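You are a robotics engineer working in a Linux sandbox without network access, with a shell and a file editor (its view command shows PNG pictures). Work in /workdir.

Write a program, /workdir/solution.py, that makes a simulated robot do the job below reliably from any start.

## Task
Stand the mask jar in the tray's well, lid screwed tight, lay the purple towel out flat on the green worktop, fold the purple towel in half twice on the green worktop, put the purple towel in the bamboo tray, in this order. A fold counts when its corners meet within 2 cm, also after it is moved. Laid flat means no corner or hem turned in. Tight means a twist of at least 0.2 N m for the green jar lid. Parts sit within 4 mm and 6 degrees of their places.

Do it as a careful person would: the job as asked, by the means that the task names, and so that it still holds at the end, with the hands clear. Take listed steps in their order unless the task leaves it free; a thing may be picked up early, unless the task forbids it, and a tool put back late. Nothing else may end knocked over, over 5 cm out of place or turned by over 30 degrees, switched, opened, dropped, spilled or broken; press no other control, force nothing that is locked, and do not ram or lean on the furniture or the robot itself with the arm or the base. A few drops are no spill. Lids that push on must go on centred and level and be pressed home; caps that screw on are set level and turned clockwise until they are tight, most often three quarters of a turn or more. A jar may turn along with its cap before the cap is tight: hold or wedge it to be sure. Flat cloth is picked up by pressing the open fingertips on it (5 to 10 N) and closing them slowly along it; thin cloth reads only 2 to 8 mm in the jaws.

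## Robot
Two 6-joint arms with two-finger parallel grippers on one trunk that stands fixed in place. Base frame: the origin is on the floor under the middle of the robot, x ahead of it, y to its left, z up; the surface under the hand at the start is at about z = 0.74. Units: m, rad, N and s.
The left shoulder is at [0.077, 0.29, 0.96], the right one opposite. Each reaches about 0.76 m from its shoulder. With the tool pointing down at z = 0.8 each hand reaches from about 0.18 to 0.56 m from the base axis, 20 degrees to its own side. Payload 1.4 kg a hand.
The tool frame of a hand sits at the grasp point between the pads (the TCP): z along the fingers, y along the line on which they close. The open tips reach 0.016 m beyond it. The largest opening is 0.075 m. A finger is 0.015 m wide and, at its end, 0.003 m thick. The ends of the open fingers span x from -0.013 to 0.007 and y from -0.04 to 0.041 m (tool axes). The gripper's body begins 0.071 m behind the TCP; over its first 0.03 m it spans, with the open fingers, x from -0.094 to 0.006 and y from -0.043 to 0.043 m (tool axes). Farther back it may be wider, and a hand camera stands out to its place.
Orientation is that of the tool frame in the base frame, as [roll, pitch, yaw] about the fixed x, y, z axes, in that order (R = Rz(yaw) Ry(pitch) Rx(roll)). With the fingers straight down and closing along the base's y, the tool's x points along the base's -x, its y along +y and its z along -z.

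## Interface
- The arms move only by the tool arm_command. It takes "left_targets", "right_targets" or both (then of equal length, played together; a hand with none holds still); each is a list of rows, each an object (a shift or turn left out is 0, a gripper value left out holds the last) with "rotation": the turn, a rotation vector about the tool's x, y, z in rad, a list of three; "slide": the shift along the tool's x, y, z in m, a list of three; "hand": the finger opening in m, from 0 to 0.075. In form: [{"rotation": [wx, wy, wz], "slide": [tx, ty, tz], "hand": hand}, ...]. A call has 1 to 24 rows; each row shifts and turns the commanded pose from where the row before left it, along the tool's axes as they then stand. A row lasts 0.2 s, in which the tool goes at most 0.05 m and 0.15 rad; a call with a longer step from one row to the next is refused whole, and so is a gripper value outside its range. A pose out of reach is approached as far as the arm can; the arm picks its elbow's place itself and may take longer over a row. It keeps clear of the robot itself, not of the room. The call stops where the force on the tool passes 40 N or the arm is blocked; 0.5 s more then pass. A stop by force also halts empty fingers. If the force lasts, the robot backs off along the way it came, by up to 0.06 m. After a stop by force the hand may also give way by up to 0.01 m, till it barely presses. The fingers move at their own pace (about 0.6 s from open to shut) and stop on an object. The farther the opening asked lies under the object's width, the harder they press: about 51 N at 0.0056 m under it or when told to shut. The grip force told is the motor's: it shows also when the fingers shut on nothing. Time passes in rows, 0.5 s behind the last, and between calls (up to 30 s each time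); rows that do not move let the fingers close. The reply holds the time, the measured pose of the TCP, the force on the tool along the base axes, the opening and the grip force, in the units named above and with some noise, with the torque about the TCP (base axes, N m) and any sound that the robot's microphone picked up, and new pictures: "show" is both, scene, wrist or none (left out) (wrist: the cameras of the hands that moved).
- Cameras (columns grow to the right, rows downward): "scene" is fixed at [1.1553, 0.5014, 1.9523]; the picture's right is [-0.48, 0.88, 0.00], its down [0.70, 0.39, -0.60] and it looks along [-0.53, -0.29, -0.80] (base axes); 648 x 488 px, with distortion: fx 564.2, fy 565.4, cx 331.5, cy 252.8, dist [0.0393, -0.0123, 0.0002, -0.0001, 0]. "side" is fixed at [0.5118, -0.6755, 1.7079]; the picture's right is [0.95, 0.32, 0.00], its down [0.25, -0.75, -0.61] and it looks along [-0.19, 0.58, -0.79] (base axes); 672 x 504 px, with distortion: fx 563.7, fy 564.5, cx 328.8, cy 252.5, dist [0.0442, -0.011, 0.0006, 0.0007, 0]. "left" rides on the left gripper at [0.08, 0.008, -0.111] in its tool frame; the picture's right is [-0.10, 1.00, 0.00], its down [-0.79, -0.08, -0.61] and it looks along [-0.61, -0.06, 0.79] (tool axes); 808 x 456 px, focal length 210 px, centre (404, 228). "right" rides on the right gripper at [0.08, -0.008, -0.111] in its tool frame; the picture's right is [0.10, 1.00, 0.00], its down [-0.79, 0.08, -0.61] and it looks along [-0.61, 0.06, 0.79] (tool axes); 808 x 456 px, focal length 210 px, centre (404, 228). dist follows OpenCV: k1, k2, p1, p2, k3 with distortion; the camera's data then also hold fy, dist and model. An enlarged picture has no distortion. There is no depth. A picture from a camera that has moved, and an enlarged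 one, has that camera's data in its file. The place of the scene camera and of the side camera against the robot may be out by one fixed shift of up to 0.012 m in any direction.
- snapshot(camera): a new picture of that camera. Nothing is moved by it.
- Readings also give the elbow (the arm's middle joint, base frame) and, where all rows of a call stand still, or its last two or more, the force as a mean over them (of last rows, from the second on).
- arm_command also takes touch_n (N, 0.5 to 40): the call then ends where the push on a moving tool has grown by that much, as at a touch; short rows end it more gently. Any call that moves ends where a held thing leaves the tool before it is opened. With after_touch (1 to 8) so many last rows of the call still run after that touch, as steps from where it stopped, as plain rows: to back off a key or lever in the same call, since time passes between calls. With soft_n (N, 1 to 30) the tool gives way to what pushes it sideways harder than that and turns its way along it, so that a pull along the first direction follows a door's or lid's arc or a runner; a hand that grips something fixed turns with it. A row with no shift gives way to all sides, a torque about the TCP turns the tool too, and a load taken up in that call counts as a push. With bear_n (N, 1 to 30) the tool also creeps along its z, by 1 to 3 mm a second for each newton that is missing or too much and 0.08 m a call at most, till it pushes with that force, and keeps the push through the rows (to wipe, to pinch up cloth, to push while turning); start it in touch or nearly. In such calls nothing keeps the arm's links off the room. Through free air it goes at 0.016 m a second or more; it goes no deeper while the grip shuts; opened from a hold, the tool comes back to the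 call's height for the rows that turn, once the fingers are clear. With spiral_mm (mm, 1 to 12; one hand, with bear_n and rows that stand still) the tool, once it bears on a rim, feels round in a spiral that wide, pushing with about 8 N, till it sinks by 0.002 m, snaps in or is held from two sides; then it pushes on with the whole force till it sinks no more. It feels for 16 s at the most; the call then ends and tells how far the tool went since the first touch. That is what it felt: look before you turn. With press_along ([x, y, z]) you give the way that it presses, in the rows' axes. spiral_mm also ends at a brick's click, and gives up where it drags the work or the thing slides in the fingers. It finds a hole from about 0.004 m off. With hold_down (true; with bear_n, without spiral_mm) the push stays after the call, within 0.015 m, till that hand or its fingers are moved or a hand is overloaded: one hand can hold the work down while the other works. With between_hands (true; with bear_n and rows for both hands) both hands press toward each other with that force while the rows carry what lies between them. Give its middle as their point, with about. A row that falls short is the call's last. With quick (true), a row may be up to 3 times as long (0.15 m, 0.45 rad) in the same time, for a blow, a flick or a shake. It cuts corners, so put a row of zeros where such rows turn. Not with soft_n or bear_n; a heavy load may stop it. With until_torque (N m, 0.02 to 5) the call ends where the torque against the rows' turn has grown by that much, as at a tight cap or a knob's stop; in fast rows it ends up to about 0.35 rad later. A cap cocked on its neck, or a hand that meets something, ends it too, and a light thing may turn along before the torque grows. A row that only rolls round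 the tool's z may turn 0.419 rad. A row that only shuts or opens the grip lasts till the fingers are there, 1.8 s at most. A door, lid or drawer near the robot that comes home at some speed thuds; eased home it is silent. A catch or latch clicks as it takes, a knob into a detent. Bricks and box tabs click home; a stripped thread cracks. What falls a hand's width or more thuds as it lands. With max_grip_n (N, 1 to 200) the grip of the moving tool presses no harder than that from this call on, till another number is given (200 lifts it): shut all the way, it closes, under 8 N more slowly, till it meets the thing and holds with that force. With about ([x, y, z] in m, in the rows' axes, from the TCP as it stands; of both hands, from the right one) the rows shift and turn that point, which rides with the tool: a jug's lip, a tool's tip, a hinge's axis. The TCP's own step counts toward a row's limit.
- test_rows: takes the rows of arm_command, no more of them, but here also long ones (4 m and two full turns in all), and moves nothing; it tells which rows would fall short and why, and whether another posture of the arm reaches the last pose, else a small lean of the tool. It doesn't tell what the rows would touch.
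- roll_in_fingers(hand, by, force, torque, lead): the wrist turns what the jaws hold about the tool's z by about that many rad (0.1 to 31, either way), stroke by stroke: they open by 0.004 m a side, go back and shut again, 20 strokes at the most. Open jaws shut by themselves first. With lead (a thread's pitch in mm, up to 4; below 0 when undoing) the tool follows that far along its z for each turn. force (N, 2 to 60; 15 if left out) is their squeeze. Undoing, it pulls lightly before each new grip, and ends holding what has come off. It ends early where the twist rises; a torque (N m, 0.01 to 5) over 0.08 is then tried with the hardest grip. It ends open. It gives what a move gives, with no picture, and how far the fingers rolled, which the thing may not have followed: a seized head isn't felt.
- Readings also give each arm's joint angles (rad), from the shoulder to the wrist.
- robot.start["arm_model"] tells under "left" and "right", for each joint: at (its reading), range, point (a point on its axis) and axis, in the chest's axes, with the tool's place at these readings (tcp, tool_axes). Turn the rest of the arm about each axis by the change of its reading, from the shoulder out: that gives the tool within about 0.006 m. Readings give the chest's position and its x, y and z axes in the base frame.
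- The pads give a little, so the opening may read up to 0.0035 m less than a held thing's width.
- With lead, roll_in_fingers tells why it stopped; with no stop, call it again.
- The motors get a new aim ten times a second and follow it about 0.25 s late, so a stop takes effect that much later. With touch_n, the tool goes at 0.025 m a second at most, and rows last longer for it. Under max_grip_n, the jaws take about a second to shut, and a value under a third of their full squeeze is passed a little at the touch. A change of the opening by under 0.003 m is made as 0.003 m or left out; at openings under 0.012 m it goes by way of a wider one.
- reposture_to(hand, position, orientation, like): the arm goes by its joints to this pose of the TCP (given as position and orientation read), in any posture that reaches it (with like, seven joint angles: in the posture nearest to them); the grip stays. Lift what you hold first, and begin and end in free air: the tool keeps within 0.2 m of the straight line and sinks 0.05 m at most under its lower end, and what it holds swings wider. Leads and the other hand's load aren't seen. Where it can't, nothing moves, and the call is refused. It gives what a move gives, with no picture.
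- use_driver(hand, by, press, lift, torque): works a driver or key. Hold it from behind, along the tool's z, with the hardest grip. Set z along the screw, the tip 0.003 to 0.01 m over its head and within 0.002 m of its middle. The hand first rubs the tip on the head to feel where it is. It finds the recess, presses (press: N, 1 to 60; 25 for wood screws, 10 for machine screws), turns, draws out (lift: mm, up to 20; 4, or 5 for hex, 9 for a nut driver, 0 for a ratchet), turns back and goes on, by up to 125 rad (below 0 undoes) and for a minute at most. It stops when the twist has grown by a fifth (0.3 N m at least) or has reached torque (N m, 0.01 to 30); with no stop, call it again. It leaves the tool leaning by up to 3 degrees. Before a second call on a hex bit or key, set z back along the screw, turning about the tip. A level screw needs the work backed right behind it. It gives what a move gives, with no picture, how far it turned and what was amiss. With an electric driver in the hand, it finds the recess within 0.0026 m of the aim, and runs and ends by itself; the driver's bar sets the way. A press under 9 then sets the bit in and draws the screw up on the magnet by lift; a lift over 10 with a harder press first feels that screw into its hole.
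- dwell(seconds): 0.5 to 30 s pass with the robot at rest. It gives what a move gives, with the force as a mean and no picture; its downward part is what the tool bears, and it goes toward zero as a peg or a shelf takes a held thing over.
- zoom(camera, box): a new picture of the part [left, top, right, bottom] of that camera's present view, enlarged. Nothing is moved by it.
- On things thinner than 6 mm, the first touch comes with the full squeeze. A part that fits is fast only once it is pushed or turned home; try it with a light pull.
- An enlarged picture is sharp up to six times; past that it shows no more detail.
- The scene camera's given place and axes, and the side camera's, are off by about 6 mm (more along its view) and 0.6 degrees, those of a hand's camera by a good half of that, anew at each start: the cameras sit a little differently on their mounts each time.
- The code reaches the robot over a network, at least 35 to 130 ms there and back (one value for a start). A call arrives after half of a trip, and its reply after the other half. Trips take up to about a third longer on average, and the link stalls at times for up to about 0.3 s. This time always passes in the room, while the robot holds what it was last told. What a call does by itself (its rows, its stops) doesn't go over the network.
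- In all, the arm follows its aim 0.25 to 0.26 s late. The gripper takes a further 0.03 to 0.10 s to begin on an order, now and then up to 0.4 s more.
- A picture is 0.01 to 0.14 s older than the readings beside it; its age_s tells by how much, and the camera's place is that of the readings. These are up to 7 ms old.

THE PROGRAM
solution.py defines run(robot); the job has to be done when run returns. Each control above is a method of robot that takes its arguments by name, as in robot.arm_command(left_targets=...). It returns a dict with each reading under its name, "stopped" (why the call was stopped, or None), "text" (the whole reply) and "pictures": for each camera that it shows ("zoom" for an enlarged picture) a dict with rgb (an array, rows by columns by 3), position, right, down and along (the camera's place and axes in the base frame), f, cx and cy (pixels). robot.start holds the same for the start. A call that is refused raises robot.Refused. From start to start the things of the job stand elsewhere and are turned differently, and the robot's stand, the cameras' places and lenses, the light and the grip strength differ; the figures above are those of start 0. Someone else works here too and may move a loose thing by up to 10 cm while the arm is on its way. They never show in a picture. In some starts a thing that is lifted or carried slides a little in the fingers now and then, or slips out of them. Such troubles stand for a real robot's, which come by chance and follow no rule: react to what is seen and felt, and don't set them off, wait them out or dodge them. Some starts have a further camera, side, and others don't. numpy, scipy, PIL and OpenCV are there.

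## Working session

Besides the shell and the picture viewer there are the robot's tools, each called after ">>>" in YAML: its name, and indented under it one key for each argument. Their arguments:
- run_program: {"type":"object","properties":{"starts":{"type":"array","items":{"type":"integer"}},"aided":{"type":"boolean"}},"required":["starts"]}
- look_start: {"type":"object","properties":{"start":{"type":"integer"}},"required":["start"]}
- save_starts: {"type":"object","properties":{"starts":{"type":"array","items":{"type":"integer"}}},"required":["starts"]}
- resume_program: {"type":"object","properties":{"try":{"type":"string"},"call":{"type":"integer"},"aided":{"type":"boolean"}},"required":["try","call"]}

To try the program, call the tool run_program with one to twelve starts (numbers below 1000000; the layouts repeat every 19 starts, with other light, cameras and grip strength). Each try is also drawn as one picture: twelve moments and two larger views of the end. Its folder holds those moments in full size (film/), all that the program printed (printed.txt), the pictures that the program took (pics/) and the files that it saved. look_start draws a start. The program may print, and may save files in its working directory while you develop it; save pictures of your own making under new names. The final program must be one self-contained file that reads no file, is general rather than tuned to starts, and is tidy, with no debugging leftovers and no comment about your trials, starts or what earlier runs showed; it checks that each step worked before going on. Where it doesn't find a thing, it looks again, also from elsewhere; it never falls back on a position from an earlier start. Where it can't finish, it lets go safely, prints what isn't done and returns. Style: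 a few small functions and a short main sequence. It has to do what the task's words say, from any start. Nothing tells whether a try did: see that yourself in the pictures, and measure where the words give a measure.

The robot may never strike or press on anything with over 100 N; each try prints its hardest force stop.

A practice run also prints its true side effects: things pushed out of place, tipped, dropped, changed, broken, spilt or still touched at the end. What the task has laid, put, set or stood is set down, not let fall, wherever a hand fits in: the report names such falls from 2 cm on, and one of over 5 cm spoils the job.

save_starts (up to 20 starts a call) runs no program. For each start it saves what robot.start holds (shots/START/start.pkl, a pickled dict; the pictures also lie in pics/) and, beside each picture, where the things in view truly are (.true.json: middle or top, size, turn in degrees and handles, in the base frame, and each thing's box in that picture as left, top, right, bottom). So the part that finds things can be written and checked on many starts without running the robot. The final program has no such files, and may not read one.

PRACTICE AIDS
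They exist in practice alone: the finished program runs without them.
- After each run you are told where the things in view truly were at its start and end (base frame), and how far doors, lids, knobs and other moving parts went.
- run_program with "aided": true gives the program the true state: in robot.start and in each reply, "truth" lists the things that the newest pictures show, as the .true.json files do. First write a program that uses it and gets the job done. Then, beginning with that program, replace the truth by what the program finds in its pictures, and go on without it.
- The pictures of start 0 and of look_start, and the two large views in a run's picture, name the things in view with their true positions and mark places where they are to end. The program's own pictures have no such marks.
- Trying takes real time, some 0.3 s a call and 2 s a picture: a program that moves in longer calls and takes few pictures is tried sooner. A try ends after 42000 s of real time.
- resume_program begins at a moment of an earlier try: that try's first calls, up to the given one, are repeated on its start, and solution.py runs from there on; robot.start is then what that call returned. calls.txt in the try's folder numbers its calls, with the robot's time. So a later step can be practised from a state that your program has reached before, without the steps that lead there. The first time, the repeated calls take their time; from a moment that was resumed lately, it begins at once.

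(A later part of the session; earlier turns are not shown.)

```bash
cd /workdir/dev; cat parts/a_motion.py parts/b_vision.py
```

```text
"""Close the mask jar and stand it in the tray's well; spread the towel, fold it twice and lay it in the tray."""
from contextlib import suppress
from functools import cached_property
from itertools import combinations

import cv2
import numpy as np
from scipy import ndimage
from scipy.optimize import least_squares
from scipy.spatial.transform import Rotation

TOP = 0.74                      # height of the worktop
BAR = 0.15                      # how far forward the robot's own frame reaches
TIP = 0.016                     # how far the fingertips reach beyond the TCP
OPEN = 0.075
JOINTS = [0, 1, 3, 4, 5, 6]     # the readings that belong to real joints
STRAIGHTEST = 0.55              # the least elbow reading that is used
UP = np.array([0.0, 0.0, 1.0])
CORNERS = np.array([[-1, -1], [1, -1], [1, 1], [-1, 1]])        # near right, far right, far left, near left
CAMERA = np.array([0.08, 0.0, -0.111])      # in the tool's axes, like the corners of the gripper's body, camera and wrist
HAND = np.array([[x, side * y, z] for side in (-1, 1) for x, y, z in (
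    (-0.096, 0.05, -0.07), (-0.096, 0.05, -0.11), (0.1, 0.03, -0.098), (0.1, 0.03, -0.13), (-0.08, 0.03, -0.24))])


class Failed(Exception):
    """A step could not be done."""


# ---------------------------------------------------------------- geometry

def turn(vector):
    return cv2.Rodrigues(np.asarray(vector, float))[0]


def turn_between(first, second):
    return Rotation.from_matrix(second @ first.T).as_rotvec()


def facing(yaw=0.0, pitch=0.0, roll=0.0):
    """Fingers down, the camera looking toward yaw; pitch swings the fingertips that way."""
    return turn([0, 0, yaw]) @ turn([0, -pitch, 0]) @ turn([roll, 0, 0]) @ np.diag([-1.0, 1.0, -1.0])


def at(point, height):
    """The place that lies by height over the worktop at a point of it."""
    return np.array([point[0], point[1], TOP + height])


def norm(vector):
    return np.linalg.norm(vector, axis=-1)


def unit(vector):
    return vector / np.maximum(norm(vector), 1e-9)[..., None]


def heading(vector):
    return np.arctan2(vector[1], vector[0])


def toward(angle):
    return np.array([np.cos(angle), np.sin(angle)])


def wrap(angle):
    return (angle + np.pi) % (2 * np.pi) - np.pi


def shifted(pose, shift):
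    return pose[0] + shift, pose[1]


def backed_off(pose, by):
    return shifted(pose, -by * pose[1][:, 2])


def raised(pose, height):
    return shifted(pose, max(0, TOP + height - pose[0][2]) * UP)


def in_front(pose):
    """The pose, moved out to where the hand can turn clear of the robot's frame."""
    return shifted(pose, [max(0, BAR + 0.12 - pose[0][0]), 0, 0])


def square_up(matrix):
    u, _, v = np.linalg.svd(matrix)
    return u @ v


# ---------------------------------------------------------------- arms

class Arm:
    """One arm's kinematics, with the errors of its readings: joint zeros, base place and tilt, camera mount."""

    def __init__(self, side, start):
        model = start["arm_model"][side]
        chest = np.array(start["chest position"])
        self.side, self.sign = side, 1 if side == "left" else -1
        self.zero = np.array(model["at"])[JOINTS]
        self.limits = np.array(model["range"])[JOINTS]
        self.points = np.array(model["point"])[JOINTS] + chest
        self.axes = unit(np.array(model["axis"])[JOINTS])
        self.tool = np.array(model["tcp"]) + chest, square_up(np.array(model["tool_axes"]).T)
        self.errors = np.zeros(17)
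        self.read(start)
        self.aim, self.lost, self.load = self.measured, False, None

    def read(self, reply):
        self.reply = reply
        self.joints = np.array(reply[self.side + "_joint angles"])[JOINTS]
        self.measured = (np.array(reply[self.side + "_position"]),
                         Rotation.from_euler("xyz", reply[self.side + "_orientation"]).as_matrix())
        self.gap = reply[self.side + "_finger_gap"]

    def chain(self, joints):
        axes, shift, points, ways = np.eye(3), np.zeros(3), [], []
        for point, axis, angle in zip(self.points, self.axes, joints - self.zero):
            points.append(axes @ point + shift)
            ways.append(axes @ axis)
            step = turn(axis * angle)
            shift, axes = shift + axes @ (point - step @ point), axes @ step
        return axes @ self.tool[0] + shift, axes @ self.tool[1], np.array(points), np.array(ways)

    def corrected(self, joints, place, axes, errors, mount=False):
        """Where a frame that rides on the hand truly is, given where it was read."""
        read, true = self.chain(joints), self.chain(joints + errors[:6])
        place, axes = read[1].T @ (place - read[0]), read[1].T @ axes
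        if mount:
            place, axes = place + errors[11:14], turn(errors[14:17]) @ axes
        tilt = turn([*errors[9:11], 0])
        place = true[0] + true[1] @ place - self.points[0]
        return self.points[0] + errors[6:9] + tilt @ place, tilt @ true[1] @ axes

    @property
    def pose(self):
        return self.corrected(self.joints, *self.measured, self.errors)

    def solve(self, place, axes):
        """The joint readings at which the tool truly has this pose, or None where it is out of reach."""
        tilt = turn([*self.errors[9:11], 0])
        place, axes = self.points[0] + tilt.T @ (place - self.points[0] - self.errors[6:9]), tilt.T @ axes
        wrist = place - 0.044 * axes[:, 0] - 0.186 * axes[:, 2] - self.points[0]
        swing = heading(wrist)
        x, y, z = (turn([0, 0, -swing]) @ axes).T
        joints = np.array([-self.sign * swing, 0.5, 1.5, 1.0 - np.arctan2(z[0], -z[2]),
                           np.pi / 2 - self.sign * np.arcsin(z[1]), self.sign * np.arctan2(-x[1], y[1])])
        for _ in range(30):
            now, now_axes, points, ways = self.chain(joints)
            miss = np.r_[place - now, turn_between(now_axes, axes)]
            if norm(miss) < 1e-5:
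                joints = joints - self.errors[:6]
                inside = (joints > self.limits[:, 0] + 0.04) & (joints < self.limits[:, 1] - 0.04)
                return joints if inside.all() and joints[2] > STRAIGHTEST else None
            slope = np.c_[np.cross(ways, now - points), ways].T
            step = np.linalg.solve(slope.T @ slope + 1e-6 * np.eye(6), slope.T @ miss)
            joints = joints + step * min(1.0, 0.4 / abs(step).max())
        return None

    def reaches(self, *poses):
        return all(self.solve(*pose) is not None for pose in poses)

    def lean(self, place, axes):
        """The axes with the fingertips swung outward or inward no more than it takes to reach the place."""
        out = unit((place - self.points[0]) * [1, 1, 0])
        for angle in np.r_[0:1.7:0.04, -0.04:-0.8:-0.04]:
            if self.reaches((place + 0.012 * angle * out, swung := turn(angle * np.cross(out, UP)) @ axes), (place, swung)):
                return swung
        raise Failed(f"the {self.side} hand can't reach {np.round(place, 2)}")

    def command(self, pose):
        """What the arm has to be told for the tool to take a true pose."""
        return self.chain(self.solve(pose[0], self.lean(*pose)))[:2]

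    @property
    def aimed(self):
        return self.corrected(self.joints, *self.aim, self.errors)

    def give(self, place, force):
        """How far below a surface the soft arm has to be aimed to press on it with this force."""
        return force * max(0.25, norm(place[:2] - self.points[1, :2])) ** 2 / 60


def blend(first, second, share):
    return first[0] + share * (second[0] - first[0]), turn(share * turn_between(first[1], second[1])) @ first[1]


def fill_in(paths, step, swing):
    """The arms' paths with poses put between, so that they keep pace and go by no more than step and swing at a time."""
    poses = {arm: [path[0]] for arm, path in paths.items()}
    for goals in zip(*paths.values()):
        legs = {arm: (poses[arm][-1], goal) for arm, goal in zip(paths, goals)}
        count = max(max(norm(goal[0] - last[0]) / step, norm(turn_between(last[1], goal[1])) / swing) for last, goal in legs.values())
        count = int(np.ceil(count - 0.01))
        for arm, leg in legs.items():
            poses[arm] += [blend(*leg, (i + 1) / count) for i in range(count)]
    return poses


def rows_through(poses):
    return [{"slide": ((goal[0] - place) @ axes).tolist(), "rotation": (turn_between(axes, goal[1]) @ axes).tolist()}
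            for (place, axes), goal in zip(poses, poses[1:])]


class Body:
    """The robot, moved in true poses, and what it knows of the job."""

    def __init__(self, robot):
        self.robot, self.reply = robot, robot.start
        self.left, self.right = self.arms = Arm("left", robot.start), Arm("right", robot.start)
        self.worktop, self.tray, self.views = None, None, []
        self.troubled = False       # whether the last step went wrong
        self.tight = False          # whether the lid has been screwed tight
        self.tried = []             # for each time the towel was laid out: how much of it lay open, and the edge taken
        self.folds = 0
        self.closed = np.pi         # the way that the folded towel's closed long side looks

    def other(self, arm):
        return self.right if arm is self.left else self.left

    def take(self, reply):
        self.reply = reply
        for arm in self.arms:
            arm.read(reply)
        return reply

    def send(self, rows, **options):
        """Plays rows for one or both arms; gives why they were cut short, or None."""
        for first in range(0, max(map(len, rows.values())), 24):
            targets = {arm.side + "_targets": part[first:first + 24] for arm, part in rows.items()}
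            try:
                reply = self.take(self.robot.arm_command(**targets, **options))
                stopped = reply["stopped"] or "approached as far as" in reply["text"]
            except self.robot.Refused as refusal:
                stopped = str(refusal)
            if stopped:
                for arm in self.arms:
                    arm.aim, arm.lost = arm.measured, True
                return stopped
        return None

    def move(self, paths, step=0.035, hand=None, rest=1, **options):
        """Takes the arms through their poses together. hand: an opening, or those at the start and the end."""
        paths = fill_in({arm: [arm.aimed, *path] for arm, path in paths.items()}, step, step / 0.27)
        paths = fill_in({arm: [arm.aim, *map(arm.command, path[1:])] for arm, path in paths.items()}, 0.049, 0.147)
        rows = {arm: rows_through(path) for arm, path in paths.items()}
        for arm, part in rows.items():
            arm.aim = paths[arm][-1]
            if hand is not None:
                for row, opening in zip(part, np.linspace(*np.broadcast_to(hand, 2), len(part) + 1)[1:]):
                    row["hand"] = float(opening)
        return self.send({arm: part + [{}] * rest for arm, part in rows.items()}, **options)

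    def go(self, arm, *poses, **options):
        return self.move({arm: poses}, **options)

    def grip(self, arms, opening, force=200):
        return self.send({arm: [{"hand": opening}] for arm in arms}, max_grip_n=force)

    def settle(self, arm, *poses):
        """Goes through the poses, each time making up for how far the soft arm stayed off the one before."""
        for place, axes in poses:
            aimed, now = arm.aimed, arm.pose
            if self.go(arm, (place + aimed[0] - now[0], aimed[1] @ now[1].T @ axes), step=0.02, rest=2):
                raise Failed(f"the {arm.side} hand met something")

    def travel(self, goals, height=0.14, **options):
        """Takes the hands up to a height, across, and down to their goals."""
        for arm in goals:
            if arm.lost:
                self.renew_aim(arm)
        ways = {arm: [raised(arm.aimed, 0.07), in_front(raised(arm.aimed, height)), in_front(raised(goal, height)),
                      raised(goal, 0.07), goal] for arm, goal in goals.items()}
        if self.move(ways, **options):
            raise Failed("a hand was stopped on its way")

    def renew_aim(self, arm):
        """After a stop the commanded pose isn't known exactly: this takes the hand into free air and sets it anew."""
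        self.go(arm, in_front(raised(arm.aimed, 0.09)))
        angles = Rotation.from_matrix(arm.aim[1]).as_euler("xyz")
        try:
            self.take(self.robot.reposture_to(hand=arm.side, position=arm.aim[0].tolist(), orientation=angles.tolist(),
                                              like=self.reply[arm.side + "_joint angles"]))
            arm.lost = False
        except self.robot.Refused:
            arm.aim = arm.measured

    def fits(self, arm, *poses):
        """Whether the arm reaches the poses with its hand clear of the furniture, the tray and the robot itself."""
        corners = np.concatenate([place + HAND @ axes.T - TOP * UP for place, axes in poses])
        x, y, height = corners.T
        beyond = np.maximum(y - self.worktop.left, self.worktop.right - y)
        needed = np.select([x > self.worktop.far - 0.01, beyond > 0.12, beyond > 0, norm(corners[:, :2] - self.tray.well) < 0.065,
                            self.tray.outside(corners[:, :2]) < 0.02], [np.inf, 0.2, 0.09, 0.07, 0.038], 0.012)
        if (height < needed).any() or not arm.reaches(*poses):
            return False
        if x.min() > BAR + 0.03 and min(norm(pose[0] - self.other(arm).pose[0]) for pose in poses) > 0.25:
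            return True
        try:
            rows = rows_through([arm.aim, *map(arm.command, [in_front(poses[0]), *poses])])
        except Failed:
            return False
        return "short" not in self.robot.test_rows(**{arm.side + "_targets": rows})["text"]


# ---------------------------------------------------------------- pictures

HAND_OUTLINE = np.array([[-0.34, -0.21], [0.36, -0.21], [0.93, 0.36], [0.7, 0.9], [0.5, 1.2], [-0.5, 1.2],
                         [-0.75, 0.8], [-0.96, 0.34]])       # where a hand's camera sees its own gripper
GREY = np.array([-0.21, -0.14])                              # the tint of white, grey and black things


def chroma(rgb, blur=0.8):
    """Log ratios of green to red and to blue: they hardly change with shade."""
    logs = np.log(cv2.GaussianBlur(rgb.astype(np.float32), (0, 0), blur) + 8)
    return logs[..., 1:2] - logs[..., 0::2]


class View:
    """A picture of a hand's camera, with that camera's true pose."""

    def __init__(self, picture, arm):
        self.rgb, self.arm, self.joints = picture["rgb"], arm, arm.joints
        self.focal, self.centre = picture["f"], np.array([picture["cx"], picture["cy"]]) - 0.5
        self.given = (np.array(picture["position"], float),
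                      square_up(np.c_[picture["right"], picture["down"], picture["along"]]))
        self.place, self.axes = self.posed(arm.errors)

    def posed(self, errors):
        return self.arm.corrected(self.joints, *self.given, errors, mount=True)

    @cached_property
< truncated lines 333-358 >
...AR - 0.005) * -rays[..., 2] + drop * rays[..., 0] > 0

    @cached_property
    def clear(self):
        """Where the picture shows something other than the black parts of the robot."""
        dark = cv2.GaussianBlur(self.rgb, (0, 0), 1).max(2) < 95
        dark &= norm(self.tint - GREY) < 0.25
        dark = cv2.morphologyEx(dark.astype(np.uint8), cv2.MORPH_OPEN, np.ones((3, 3)))
        return cv2.dilate(dark, np.ones((5, 5))) == 0


def sample(image, pixels, outside=0.0):
    return ndimage.map_coordinates(image.astype(np.float32), [pixels[..., 1], pixels[..., 0]], order=1, cval=outside)


class Grid:
    """A map of the worktop's plane as an array: rows along x, columns along y."""

    def __init__(self, low=(0.05, -0.65), high=(1.0, 0.7), cell=0.002):
        self.low, self.cell = np.array(low), cell
        self.shape = tuple(np.ceil((np.array(high) - low) / cell).astype(int))
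        self.points = self.place(np.moveaxis(np.indices(self.shape), 0, -1))

    def place(self, index):
        return self.low + self.cell * np.asarray(index)

    def index(self, place):
        return (np.asarray(place)[..., :2] - self.low) / self.cell

    def read(self, image, places):
        return sample(image, self.index(places)[..., ::-1])

    def warp(self, view, image, height=0.0):
        pixels = view.pixels(np.dstack([self.points, np.full(self.shape, TOP + height)])).astype(np.float32)
        return cv2.remap(image.astype(np.float32), pixels, None, cv2.INTER_LINEAR)

    def share(self, views, test, height=0.0):
        """For each cell, the share of the views that see it in which it passes the test, and their number."""
        passed, seen = np.zeros(self.shape), np.zeros(self.shape)
        for view in views:
            passed += self.warp(view, test(view) & view.clear, height)
            seen += self.warp(view, view.clear, height)
        return passed / np.maximum(seen, 0.5), seen


def worktop_colour(views):
    """The commonest chroma of what lies in front of the robot."""
    points = Grid((0.3, -0.15), (0.7, 0.38), 0.01).points.reshape(-1, 2)
    colours = []
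    for view in views:
        pixels = view.pixels(np.c_[points, np.full(len(points), TOP)])
        pixels = pixels[(sample(view.beside_hand(), pixels) > 0.9) & (sample(view.rgb[..., 1], pixels) > 70)]
        colours.append(chroma(view.rgb)[tuple(pixels.astype(int).T[::-1])])
    colours = np.concatenate(colours)
    return np.median(colours[norm(colours - np.median(colours, axis=0)) < 0.08], axis=0)


def is_worktop(view):
    return norm(view.tint) < 0.09


def largest(mask, counted=True):
    """The connected part of a mask that has most of the counted cells."""
    labels, count = ndimage.label(mask)
    return labels == 1 + np.argmax(np.bincount(labels[mask & counted], minlength=2)[1:]) if count else mask


def box_round(points):
    """The corners of the smallest rectangle that holds the points."""
    return cv2.boxPoints(cv2.minAreaRect(np.float32(points * 1000))) / 1000 if len(points) else np.zeros((4, 2))


def steepest(image, points, normals, reach, width=2.0):
    """Along each normal, where the image rises most: that pixel, the rise, and the values before and after it."""
    steps = np.arange(-reach - width, reach + width + 0.01, 0.5)
    values = sample(image, points[:, None] + normals[:, None] * steps[:, None], np.nan)
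    span = int(4 * width)
    rise = np.nan_to_num(values[:, span:] - values[:, :-span], nan=-1e3)
    best, rows = rise.argmax(1), np.arange(len(points))
    near = np.clip(best[:, None] + np.arange(-4, 5), 0, rise.shape[1] - 1)
    weight = np.maximum(rise[rows[:, None], near] - 0.6 * rise[rows, best, None], 1e-9)
    offset = -reach + 0.5 * (weight * near).sum(1) / weight.sum(1)
    inside = (best > 0) & (best < rise.shape[1] - 1) & (rise.min(1) > -1e3)
    return points + normals * offset[:, None], np.where(inside, rise[rows, best], 0.0)


def pixel_normals(view, points, along, across):
    """The pixels of points on a line, and unit normals to it in the picture on the side of across."""
    pixels = view.pixels(points)
    normals = unit(view.pixels(points + 1e-3 * along) - pixels)[:, ::-1] * [1, -1]
    side = np.sign(((view.pixels(points + 1e-3 * across) - pixels) * normals).sum(1))
    return pixels, normals * side[:, None]


# ---------------------------------------------------------------- calibration

SURVEY = [((0.28, 0.28, 0.98), (0.0, 0.0, 0.0)), ((0.38, 0.15, 0.96), (-0.4, 0.0, 0.0)),
          ((0.46, 0.24, 0.92), (-0.9, 0.0, 0.0)), ((0.47, 0.32, 0.97), (-0.1, 0.2, 0.0)),
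          ((0.38, 0.33, 0.95), (0.7, 0.0, 0.0)), ((0.36, 0.22, 0.93), (0.3, 0.35, 0.2)),
          ((0.30, 0.16, 0.93), (-0.1, 0.0, -0.25)), ((0.36, 0.25, 1.0), (-0.3, 0.0, 0.0))]
REST = (0.28, 0.41, 0.99), (-0.25, 0.0, 0.0)
FINGERTIPS = np.array([[0.0042, -0.0395, 0.016], [0.0045, 0.0391, 0.016]])   # as the camera sees the open fingers' ends
ERROR_SIZES = np.r_[[0.007] * 3, [0.05] * 3, [0.015] * 3, [0.01] * 2, [0.005] * 3, [0.005] * 3]
PLAY = np.r_[[0.0015] * 3, [0.0004] * 3]


class Worktop:
    """The worktop's rectangle: its turn, and how far its near, far, right and left edges lie from the origin."""

    def __init__(self, numbers):
        self.numbers = np.array(numbers, float)
        self.near, self.far, self.right, self.left = numbers[1:]
        self.axes = turn([0, 0, numbers[0]])

    def edge(self, which, shares):
        """Points along one edge, its direction, and the way inward."""
        across, along = (0, 1) if which < 2 else (1, 0)
        low, high = self.numbers[1 + 2 * along:3 + 2 * along]
        points = (self.numbers[1 + which] * self.axes[:, across] + TOP * UP
                  + np.outer(low + shares * (high - low), self.axes[:, along]))
        return points, self.axes[:, along], self.axes[:, across] * (-1) ** which

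    def room(self, places):
        """How far places lie inside the edges."""
        local = np.asarray(places)[..., :2] @ self.axes[:2, :2]
        return np.minimum(local - [self.near, self.right], [self.far, self.left] - local).min(-1)


def rough_worktop(views):
    grid = Grid(cell=0.004)
    green = grid.share(views, is_worktop)[0] > 0.4
    green = largest(ndimage.binary_opening(green, iterations=2))
    if green.sum() * grid.cell ** 2 < 0.2:
        raise Failed("the green worktop was not found")
    places = grid.points[green]
    angle = (np.radians(cv2.minAreaRect(places.astype(np.float32))[2]) + np.pi / 4) % (np.pi / 2) - np.pi / 4
    local = places @ turn([0, 0, angle])[:2, :2]
    return Worktop(np.r_[angle, np.percentile(local, [0.1, 99.9], axis=0).T.ravel()])


def worktop_edges(views, worktop, reach):
    """Rows of view, edge and the ray in the camera's axes, for the points at which the views show an edge."""
    found = []
    for number, view in enumerate(views):
        green = cv2.GaussianBlur(view.rgb.astype(np.float32) @ np.float32([-0.6, 1, -0.4]), (0, 0), 0.7)
        clear, plain = view.beside_hand() & view.beside_frame(), is_worktop(view)
        for which in range(4):
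            points, along, inward = worktop.edge(which, np.linspace(0.03, 0.97, 50))
            pixels, normals = pixel_normals(view, points, along, inward)
            pixels, rise = steepest(green, pixels, normals, reach)
            good = (rise > 8) & (sample(plain, pixels + 6 * normals) > 0.9) & (sample(clear, pixels - 3 * normals) > 0.9)
            rays = view.rays(pixels[good]) @ view.axes
            found.append(np.c_[np.tile([number, which], (len(rays), 1)), rays])
    return np.concatenate(found)


def shared_features(views):
    """Rows of two views and the rays, in their cameras' axes, to a feature that both show."""
    sift, matcher = cv2.SIFT_create(700, contrastThreshold=0.015, enable_precise_upscale=True), cv2.BFMatcher()
    marks, rays, found = [], [], []
    for view in views:
        mask = view.beside_hand() & view.clear
        keys, mark = sift.detectAndCompute(cv2.cvtColor(view.rgb, cv2.COLOR_RGB2GRAY), mask)
        marks.append(mark)
        rays.append(view.rays(np.reshape([key.pt for key in keys], (-1, 2))) @ view.axes)
    for i in range(len(views)):
        for j in range(i):
            if min(len(rays[i]), len(rays[j])) > 10:
                pairs = sorted((a.distance / (b.distance + 1e-6), a.queryIdx, a.trainIdx)
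                               for a, b in matcher.knnMatch(marks[i], marks[j], k=2))
                found += [np.r_[i, j, rays[i][a], rays[j][b]] for ratio, a, b in pairs[:80] if ratio < 0.72]
    return np.array(found)


def seen_fingertips(views):
    """The rays, in the camera's axes, to the ends of the open fingers, which stay put while all else moves."""
    image = np.median([view.rgb[185:245, 320:490].max(2) for view in views], axis=0).astype(np.float32)
    image = cv2.resize(image, None, fx=4, fy=4, interpolation=cv2.INTER_CUBIC)
    dark = image < (np.percentile(image, 3) + np.median(image)) / 2
    tips = []
    for first in (0, 340):
        rows, columns = np.nonzero(largest(dark[:, first:first + 340]))
        end = rows < rows.min() + 8
        tips.append([320 + (first + columns[end].mean() - 1.5) / 4, 185 + (rows.min() - 2) / 4])
    return (np.array(tips) - views[0].centre) / views[0].focal


def calibrate(arms, views):
    """Fits the arms' errors, so that all views agree on their features and on a level, square worktop."""
    pairs = shared_features(views)
    first, second = pairs[:, :2].astype(int).T
    owner = [arms.index(view.arm) for view in views]
    tips = [seen_fingertips([view for view in views if view.arm is arm]) for arm in arms]
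    sizes = np.r_[ERROR_SIZES, ERROR_SIZES, np.ones(5), np.tile(PLAY, len(views))]
    focal, edges = views[0].focal, np.zeros((0, 5))

    def cameras(x):
        poses = [view.posed(x[17 * k:17 * k + 17]) for view, k in zip(views, owner)]
        return np.array([pose[0] for pose in poses]), np.array([pose[1] for pose in poses])

    def tip_misses(x):
        misses = []
        for k, arm in enumerate(arms):
            view, errors = views[owner.index(k)], x[17 * k:17 * k + 17]
            tool, camera = arm.corrected(view.joints, *arm.chain(view.joints)[:2], errors), view.posed(errors)
            seen = (tool[0] + FINGERTIPS @ tool[1].T - camera[0]) @ camera[1]
            misses.append((seen[:, :2] / seen[:, 2:] - tips[k]).ravel() * focal)
        return np.concatenate(misses)

    def misses(x, places, axes):
        play = x[39:].reshape(-1, 6)
        places, axes = places + play[:, 3:], Rotation.from_rotvec(play[:, :3]).as_matrix() @ axes
        a, b = np.einsum("nij,nj->ni", axes[first], pairs[:, 2:5]), np.einsum("nij,nj->ni", axes[second], pairs[:, 5:])
        base = places[first] - places[second]
        across_a, across_b = np.cross(base, a), np.cross(base, b)
        features = (across_a * b).sum(1) / np.hypot(norm(across_a), norm(across_b) + 1e-9)
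        number, which = edges[:, :2].astype(int).T
        lines = [Worktop(x[34:39]).edge(k, np.zeros(1)) for k in range(4)]
        point, along = np.array([line[0][0] for line in lines]), np.array([line[1] for line in lines])
        plane = np.einsum("nji,nj->ni", axes[number], np.cross(point[which] - places[number], along[which]))
        return focal * np.r_[features, (plane * edges[:, 2:]).sum(1) / norm(plane[:, :2])]

    def adjust(x, scales):
        for scale in scales:
            posed, nudges = cameras(x), 1e-6 * np.eye(len(x))
            now, tip = misses(x, *posed), tip_misses(x)
            slope = np.stack([misses(x + d, *(cameras(x + d) if k < 34 else posed)) - now
                              for k, d in enumerate(nudges)], 1) / 1e-6
            tip_slope = np.stack([tip_misses(x + d) - tip if k < 34 else 0 * tip for k, d in enumerate(nudges)], 1) / 1e-6
            weight = 0.5 * scale ** 2 / (scale ** 2 + now ** 2) ** 2
            tip_weight = 4 / (1 + (tip / 10) ** 2)
            prior = np.where(sizes < 1, sizes ** -2, 0)
            x = x - np.linalg.solve((slope.T * weight) @ slope + (tip_slope.T * tip_weight) @ tip_slope + np.diag(prior + 10),
                                    slope.T @ (weight * now) + tip_slope.T @ (tip_weight * tip) + prior * x)
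        for k, arm in enumerate(arms):
            arm.errors = x[17 * k:17 * k + 17]
        for view, play in zip(views, x[39:].reshape(-1, 6)):
            place, axes = view.posed(view.arm.errors)
            view.place, view.axes = place + play[3:], turn(play[:3]) @ axes
        return x, now

    x, _ = adjust(np.zeros(len(sizes)), (25, 15, 8, 4, 2, 1, 1))
    x[34:39] = rough_worktop(views).numbers
    for reach, scales in ((14, (6, 3, 2)), (5, (1.5, 1, 0.7, 0.7))):
        edges = worktop_edges(views, Worktop(x[34:39]), reach)
        x, left = adjust(x, scales)
    if (abs(left[:len(pairs)]) < 1).sum() < 200 or (abs(left[len(pairs):]) < 1).sum() < 150:
        raise Failed("the hands' cameras could not be calibrated")
    return Worktop(x[34:39])


def station(arm, numbers):
    """The pose that is given for the left hand, mirrored for the right one."""
    (x, y, z), (yaw, pitch, roll) = numbers
    return np.array([x, arm.sign * y, z]), facing(arm.sign * yaw, pitch, arm.sign * roll)


def rest(body):
    """Takes the hands out of the way, the higher one first."""
    for arm in sorted(body.arms, key=lambda arm: -arm.pose[0][2]):
        body.travel({arm: station(arm, REST)})


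def scan(body, stations):
    """Looks round with both hands, which end at rest; keeps the views."""
    body.views = []
    for one in stations:
        body.travel({arm: station(arm, one) for arm in body.arms}, rest=2, hand=OPEN, show="wrist")
        body.views += [View(body.reply["pictures"][arm.side], arm) for arm in body.arms]
    return body.views


def survey(body):
    """The first look round, by which the hands are calibrated."""
    views = scan(body, SURVEY + [REST])
    for arm in body.arms:
        arm.colour = worktop_colour([view for view in views if view.arm is arm])
    body.worktop = calibrate(body.arms, views)
    body.tray = Tray(body)
    return views


def look_round(body):
    """Looks anew where everything is; a tray that is covered is taken to be where it last showed."""
    scan(body, (SURVEY[1], SURVEY[3], REST))
    with suppress(Failed):
        body.tray = Tray(body)


def look(body, arm, points=None):
    """A new view of a hand's camera; with points, enlarged to the part that holds them."""
    if points is None:
        return View(body.robot.snapshot(camera=arm.side)["pictures"][arm.side], arm)
    whole = look(body, arm)
    pixels, size = whole.pixels(points), np.array(whole.rgb.shape[1::-1])
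    half = np.clip((np.ptp(pixels, axis=0) / size).max(), 1 / 6, 1) * size / 2
    middle = np.clip((pixels.min(0) + pixels.max(0)) / 2, half, size - half)
    box = [int(round(edge)) for edge in (*(middle - half), *(middle + half))]
    return View(body.robot.zoom(camera=arm.side, box=box)["pictures"]["zoom"], arm)
```

```bash
cd /workdir/dev; cat parts/f_fold.py
```

```text
# ---------------------------------------------------------------- folding the towel

def find_corner(body, arm, point, way, height, reach=0.075):
    """Just where the corner is that points along a way and is expected within reach of a point."""
    view = look(body, arm, [at(point + 0.08 * corner, height) for corner in CORNERS])
    tip = Shape(body, [view], height, Grid(point - reach, point + reach, 0.0006)).tip(way)
    trace("corner", view, tip, height)
    if abs(tip - point).max() > 0.8 * reach:
        raise Failed("the towel isn't where it was seen")
    return tip


def ease(body, goals):
    """Brings the fingertips to their points, heights and axes, making up for how far the soft arms have stayed off."""
    poses = {arm: fingertips(*goal) for arm, goal in goals.items()}
    poses = {arm: [(place + arm.aimed[0] - arm.pose[0], axes)] for arm, (place, axes) in poses.items()}
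    if body.move(poses, step=0.015, rest=2) or not all(map(holds_cloth, goals)):
        raise Failed("the towel was lost on the way")


def tips_place(arm):
    place, axes = arm.pose
    return (place + TIP * axes[:, 2])[:2]


def take_near_edge(body, shape):
    """Pinches both near corners, each with one finger on the worktop beside it.
    Gives how far to the left of the edge's middle each hand holds it."""
    angle, _, tips, _ = shape.survey()
    left, near = toward(angle + np.pi / 2), dict(zip(body.arms, tips[[3, 0]]))
    axes = {arm: facing(angle - arm.sign * np.pi / 2, 0, arm.sign * 0.06) for arm in body.arms}
    inset = {arm: 0.006 * toward(angle) - arm.sign * 0.022 * left for arm in body.arms}
    body.travel({arm: fingertips(near[arm] + inset[arm], 0.06, axes[arm]) for arm in body.arms}, 0.1, hand=0.055, rest=2)
    near = {arm: find_corner(body, arm, near[arm], angle + arm.sign * 2.36, 0.006) for arm in body.arms}
    press_on(body, {arm: (near[arm] + inset[arm], axes[arm]) for arm in body.arms}, 0.055, 8)
    held = {arm: (tips_place(arm) - sum(near.values()) / 2) @ left for arm in body.arms}
    shut_on(body, body.arms)
    return held


def first_fold(body, shape):
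    """Draws the towel nearer, and carries its near edge over till the crease has rolled to the middle.
    The upper half is set a little to the left, since the second fold will draw it to the right."""
    held, x, y = take_near_edge(body, shape), max(0.46, body.worktop.near + 0.2), shape.points[:, 1].mean()
    lead(body, {arm: [(point, height, facing(-arm.sign * np.pi / 2)) for point, height in (
        (tips_place(arm), 0.025), ([x - 0.2, y + held[arm]], 0.095))] for arm in body.arms}, rest=2)
    far, behind = {arm: np.array([x, y + arm.sign * LENGTH / 2]) for arm in body.arms}, dict.fromkeys(body.arms, 0.052)
    for step in range(3):
        far = {arm: find_corner(body, arm, far[arm], arm.sign * 0.785, 0.005) for arm in body.arms}
        trace("far", tw(body))
        left = unit(far[body.left] - far[body.right])
        ahead, goals = left[::-1] * [1, -1], {}
        for arm in body.arms:
            if step:
                crease = find_corner(body, arm, far[arm] - WIDTH / 2 * ahead, arm.sign * 2.6, 0.006)
                trace("crease", (far[arm] - crease) @ ahead, behind[arm])
                behind[arm] -= np.clip(1.7 * ((far[arm] - crease) @ ahead - P2['c1']), 0, 0.025)
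            place = sum(far.values()) / 2 + (held[arm] + P2['y'] - arm.sign * P2['slack']) * left - behind[arm] * ahead
            goals[arm] = place, facing(heading(-arm.sign * left))
        if not step:
            lead(body, {arm: [(place - by * ahead, height, axes) for by, height in ((0.08, 0.089), (0.035, 0.068), (0.01, 0.05))]
                        for arm, (place, axes) in goals.items()}, step=0.02, rest=2)
        ease(body, {arm: (place, 0.045, axes) for arm, (place, axes) in goals.items()})
    trace("creases", far, ahead)
    ease(body, {arm: (place + P2['land'] * ahead, 0.029, axes) for arm, (place, axes) in goals.items()})
    trace("landed", *(tips_place(arm) - goals[arm][0] for arm in body.arms), tw(body))
    body.grip(body.arms, OPEN)
    trace("pairs", "open")
    body.move({arm: [shifted(arm.aimed, [*(0.04 * ahead), height]) for height in (0, 0.06)] for arm in body.arms}, step=0.015)
    trace("pairs", "FOLD1")


def look_level(body, point, yaw, distance=0.21, height=0.04):
    """The left hand's camera looks toward a point from just over the worktop."""
    axes = facing(yaw, 0.8)
    body.travel({body.left: (at(point - distance * toward(yaw), 0.05) - axes @ CAMERA, axes)}, 0.07, hand=OPEN, rest=2)
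    return look(body, body.left, [at(point + 0.035 * corner, level) for corner in CORNERS for level in (0, height)])


def profile(view, y):
    """How far forward and how high the cloth is that a view shows, taking it to lie in the upright plane at y."""
    rays = view.rays(np.argwhere(largest(ndimage.binary_opening(is_towel(view) & view.clear, iterations=2)))[:, ::-1])
    return (view.place + rays * (y - view.place[1]) / rays[:, 1:2] - TOP * UP).T[::2]


def overhang(body, corner):
    """How far forward of a corner the end in the right hand reaches."""
    view = look_level(body, corner, -1.45, 0.25, 0.11)
    (x, height), (lower_x, lower_height) = profile(view, tips_place(body.right)[1]), profile(view, corner[1])
    beyond = max(x[height > 0.058], default=1) - max(lower_x[lower_height < 0.016], default=0)
    trace("beyond", beyond, view)
    if abs(beyond) > 0.04:
        raise Failed("the towel's ends were not seen together")
    return beyond


def take_end(body, shape):
    """The right hand pinches the strip's right end, with one finger on the worktop beside it."""
    arm, angle = body.right, shape.rectangle((WIDTH / 2, LENGTH))[1]
    corner, inset = shape.tip(angle - 1.1), 0.005 * toward(angle + np.pi / 2) - 0.055 * toward(angle)
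    axes = facing(angle, 0.15, 0.1)
    body.travel({arm: fingertips(corner + inset, 0.07, axes)}, 0.1, hand=OPEN, rest=2)
    pinch(body, {arm: (find_corner(body, arm, corner, angle - 1.25, 0.007) + inset, axes)}, OPEN, 11, layers=2)


def turn_over(body, goal):
    axes = facing(0, 0.15)
    lead(body, {body.right: [(goal - [0, by], height, axes) for by, height in ((0.05, 0.094), (0.012, 0.055))]}, step=0.02, rest=2)


def land(body, goal):
    """Lowers the turned end, and opens the upper finger: the end uncurls and leans on the lower one."""
    arm, axes = body.right, facing(0, 0.15, -0.7)
    lead(body, {arm: [(goal - [0, 0.008], 0.036, axes)]}, step=0.02, rest=2)
    for height in 0.031, 0.026:
        ease(body, {arm: (goal, height, axes)})
    trace("landed", tips_place(arm) - goal, goal); trace("stack", "held")
    body.go(arm, shifted(arm.aimed, -0.018 * axes[:, 1]), step=0.006, hand=(0.012, 0.05), rest=2)
    trace("stack", "open")


def second_fold(body, shape):
    """The right hand draws the strip toward itself and turns its end over. Pinched up, that end is curled;
    so it is let uncurl and taken again, and then laid on the other end while the left hand's camera watches."""
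    take_end(body, shape)
    arm, axes = body.right, facing(0, 0.15)
    x, rim = tips_place(arm)[0], body.tray.middle[1] + 0.095
    lead(body, {arm: [(tips_place(arm), 0.025, axes), ([x, rim], 0.115, axes), ([x, rim - 0.05], 0.175, axes),
                      ([x, rim + 0.1], 0.14, axes)]}, rest=2)
    corner = find_corner(body, arm, np.array([x + 0.045, rim + 0.255]), 0.785, 0.013)
    goal = corner - [0.06, 0.05]
    turn_over(body, goal)
    land(body, goal)
    body.go(arm, shifted(arm.aimed, 0.018 * arm.aimed[1][:, 1]), step=0.006, hand=(0.05, 0.014), rest=0)
    shut_on(body, [arm])
    ease(body, {arm: (goal, 0.055, axes)})
    for step in range(2):
        corner = find_corner(body, arm, corner, 0.95, 0.013, 0.035)
        length = (corner - find_corner(body, arm, corner - [0, LENGTH / 2], -1.2, 0.015))[1]
        trace("crease2", length, goal - corner, tw(body))
        goal = goal + [P2['over'] - overhang(body, corner) if step else 0, np.clip(1.7 * (length - P2['c2']), 0, 0.03)]
        ease(body, {arm: (goal, 0.055, axes)})
    trace("creases2", corner)
    body.go(body.left, shifted(body.left.aimed, [0, 0.1, 0.06]), rest=0)
    land(body, goal + [0, 0.012])
    body.go(arm, shifted(arm.aimed, [0, 0.04, 0.005]), shifted(arm.aimed, [0, 0.05, 0.06]), step=0.015)
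    trace("stack", "FOLD2")


# ---------------------------------------------------------------- putting the towel in the tray

def shove(body, start, goal, yaws, layers=4):
    """Presses on the folded towel and slides it from one point and yaw to another."""
    arm = body.right
    press_on(body, {arm: (start, facing(yaws[0]))}, OPEN, 5, layers)
    body.go(arm, *(pressing(arm, point, facing(yaw), 5, layers) for point, yaw in zip(np.linspace(start, goal, 5), np.linspace(*yaws, 5))),
            step=0.02)
    body.go(arm, raised(arm.aimed, 0.08))
    trace("stack", "SHOVED")


def draw_into_tray(body, middle):
    """Takes the folded towel by its closed side and draws it over the rim."""
    arm, tray, angle = body.right, body.tray, body.closed + np.pi / 2
    point = middle + (PACKET[0] / 2 - 0.021) * toward(body.closed) - 0.03 * toward(angle)
    pinch(body, {arm: (point, facing(angle, 0, 0.15))}, OPEN, 12, layers=2)
    goal, axes = tray.hollow - 0.018 * tray.along, facing(tray.angle - 0.12)
    way = ((0.16, 0.06), (0.12, 0.073), (0.06, 0.077), (0.02, 0.07), (-0.032, 0.035))
    lead(body, {arm: [(point, 0.025, facing(angle)), *((goal + by * tray.left, height, axes) for by, height in way)]}, step=0.02, rest=2)
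    trace("drawn", arm)
    body.grip([arm], OPEN)
    body.go(arm, *(shifted(arm.aimed, [*(-0.03 * tray.left), height]) for height in (0.012, 0.08)), step=0.015)
    trace("stack", "END")


def square_against_wall(body, shape, way, wall):
    """Crossing the rim draws the lowest layer out; the tray's wall pushes it back."""
    arm, tray, axes = body.right, body.tray, facing(body.tray.angle + np.pi / 2)
    middle, gap = shape.points.mean(0), wall - ((shape.outline - tray.hollow) @ way).max()
    way = np.array([middle, middle + (gap + 0.03) * way, tray.hollow - 0.005 * way]) - 0.02 * tray.left
    press_on(body, {arm: (way[0], axes)}, OPEN, 5, layers=6)
    for point in way[1:]:
        body.go(arm, pressing(arm, point, axes, 5, layers=6), step=0.01)
        trace("stack", "WALL")
    body.go(arm, raised(arm.aimed, 0.08))


def stow_step(body, shape):
    """Takes the next step in putting the folded towel in the tray; gives whether it lies there."""
    tray, (corners, angle) = body.tray, shape.rectangle(PACKET)
    middle, beside = corners.mean(0), tray.hollow + 0.24 * tray.left
    body.closed += wrap(2 * (angle - body.closed)) / 2
    swing = wrap(tray.angle - np.pi / 2 - body.closed)
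    over = (abs((shape.outline - tray.hollow) @ np.c_[tray.along, tray.left]) - HOLLOW / 2).max()
    trace("stow", over, middle - tray.hollow, swing)
    if over < 0.003:
        return True
    if norm(middle - tray.hollow) < 0.06:
        shove(body, middle, tray.hollow, (0, swing), layers=6)
    elif tray.outside(shape.outline).min() < -0.01:
        body.folds = 0
    elif norm(middle - beside) < 0.03 and abs(swing) < 0.2:
        draw_into_tray(body, middle)
    else:
        shove(body, middle, beside, (np.pi / 4 - swing / 2, np.pi / 4 + swing / 2))
        body.closed += swing
    return False


# ---------------------------------------------------------------- the job

def towel_step(body):
    """Looks how the towel lies and takes the next step; gives whether it lies in the tray, folded twice."""
    shape = see_towel(body, (0.004, 0.008, 0.015)[body.folds])
    if body.folds and abs(shape.size() - (STRIP, PACKET)[body.folds - 1]).max() > 0.02:
        print("The fold is not true: the towel is spread out again.")
        trace("REDO", shape.size())
        body.folds = 0
    if body.folds == 2:
        return stow_step(body, shape)
    if body.folds == 1:
        second_fold(body, shape)
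        body.folds, body.closed = 2, np.pi
        return False
    if lies_flat(body, shape):
        trace("FLAT")
        first_fold(body, shape)
        body.folds = 1
    else:
        spread_step(body, shape)
    return False


def persist(body, step, tidy, times):
    """Repeats a step till it says that its part of the job is done; gives whether it did."""
    body.troubled = untidy = False
    for _ in range(times):
        try:
            if untidy:
                tidy(body)
            untidy = False
            if step(body):
                return True
        except (Failed, body.robot.Refused) as mishap:
            print("Trying again:", mishap)
            trace("FAILED", mishap)
            body.troubled = untidy = True
    with suppress(Failed, body.robot.Refused):
        tidy(body)
        rest(body)
    return False


PARTS = [("finding the worktop and the tray", survey, rest, 3),
         ("screwing the lid tight and standing the jar in the well", jar_step, put_back, 16),
         ("laying the towel flat, folding it twice and putting it in the tray", towel_step, lay_down, 50),
         ("making sure that the jar still stands in the well", jar_step, put_back, 5)]


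def run(robot):
    body = Body(robot)
    for number, (_, *how) in enumerate(PARTS):
        if not persist(body, *how):
            print("Not done:", "; ".join(part[0] for part in PARTS[number:]))
            return
    print("The closed jar stands in the well, and the folded towel lies in the tray.")
```

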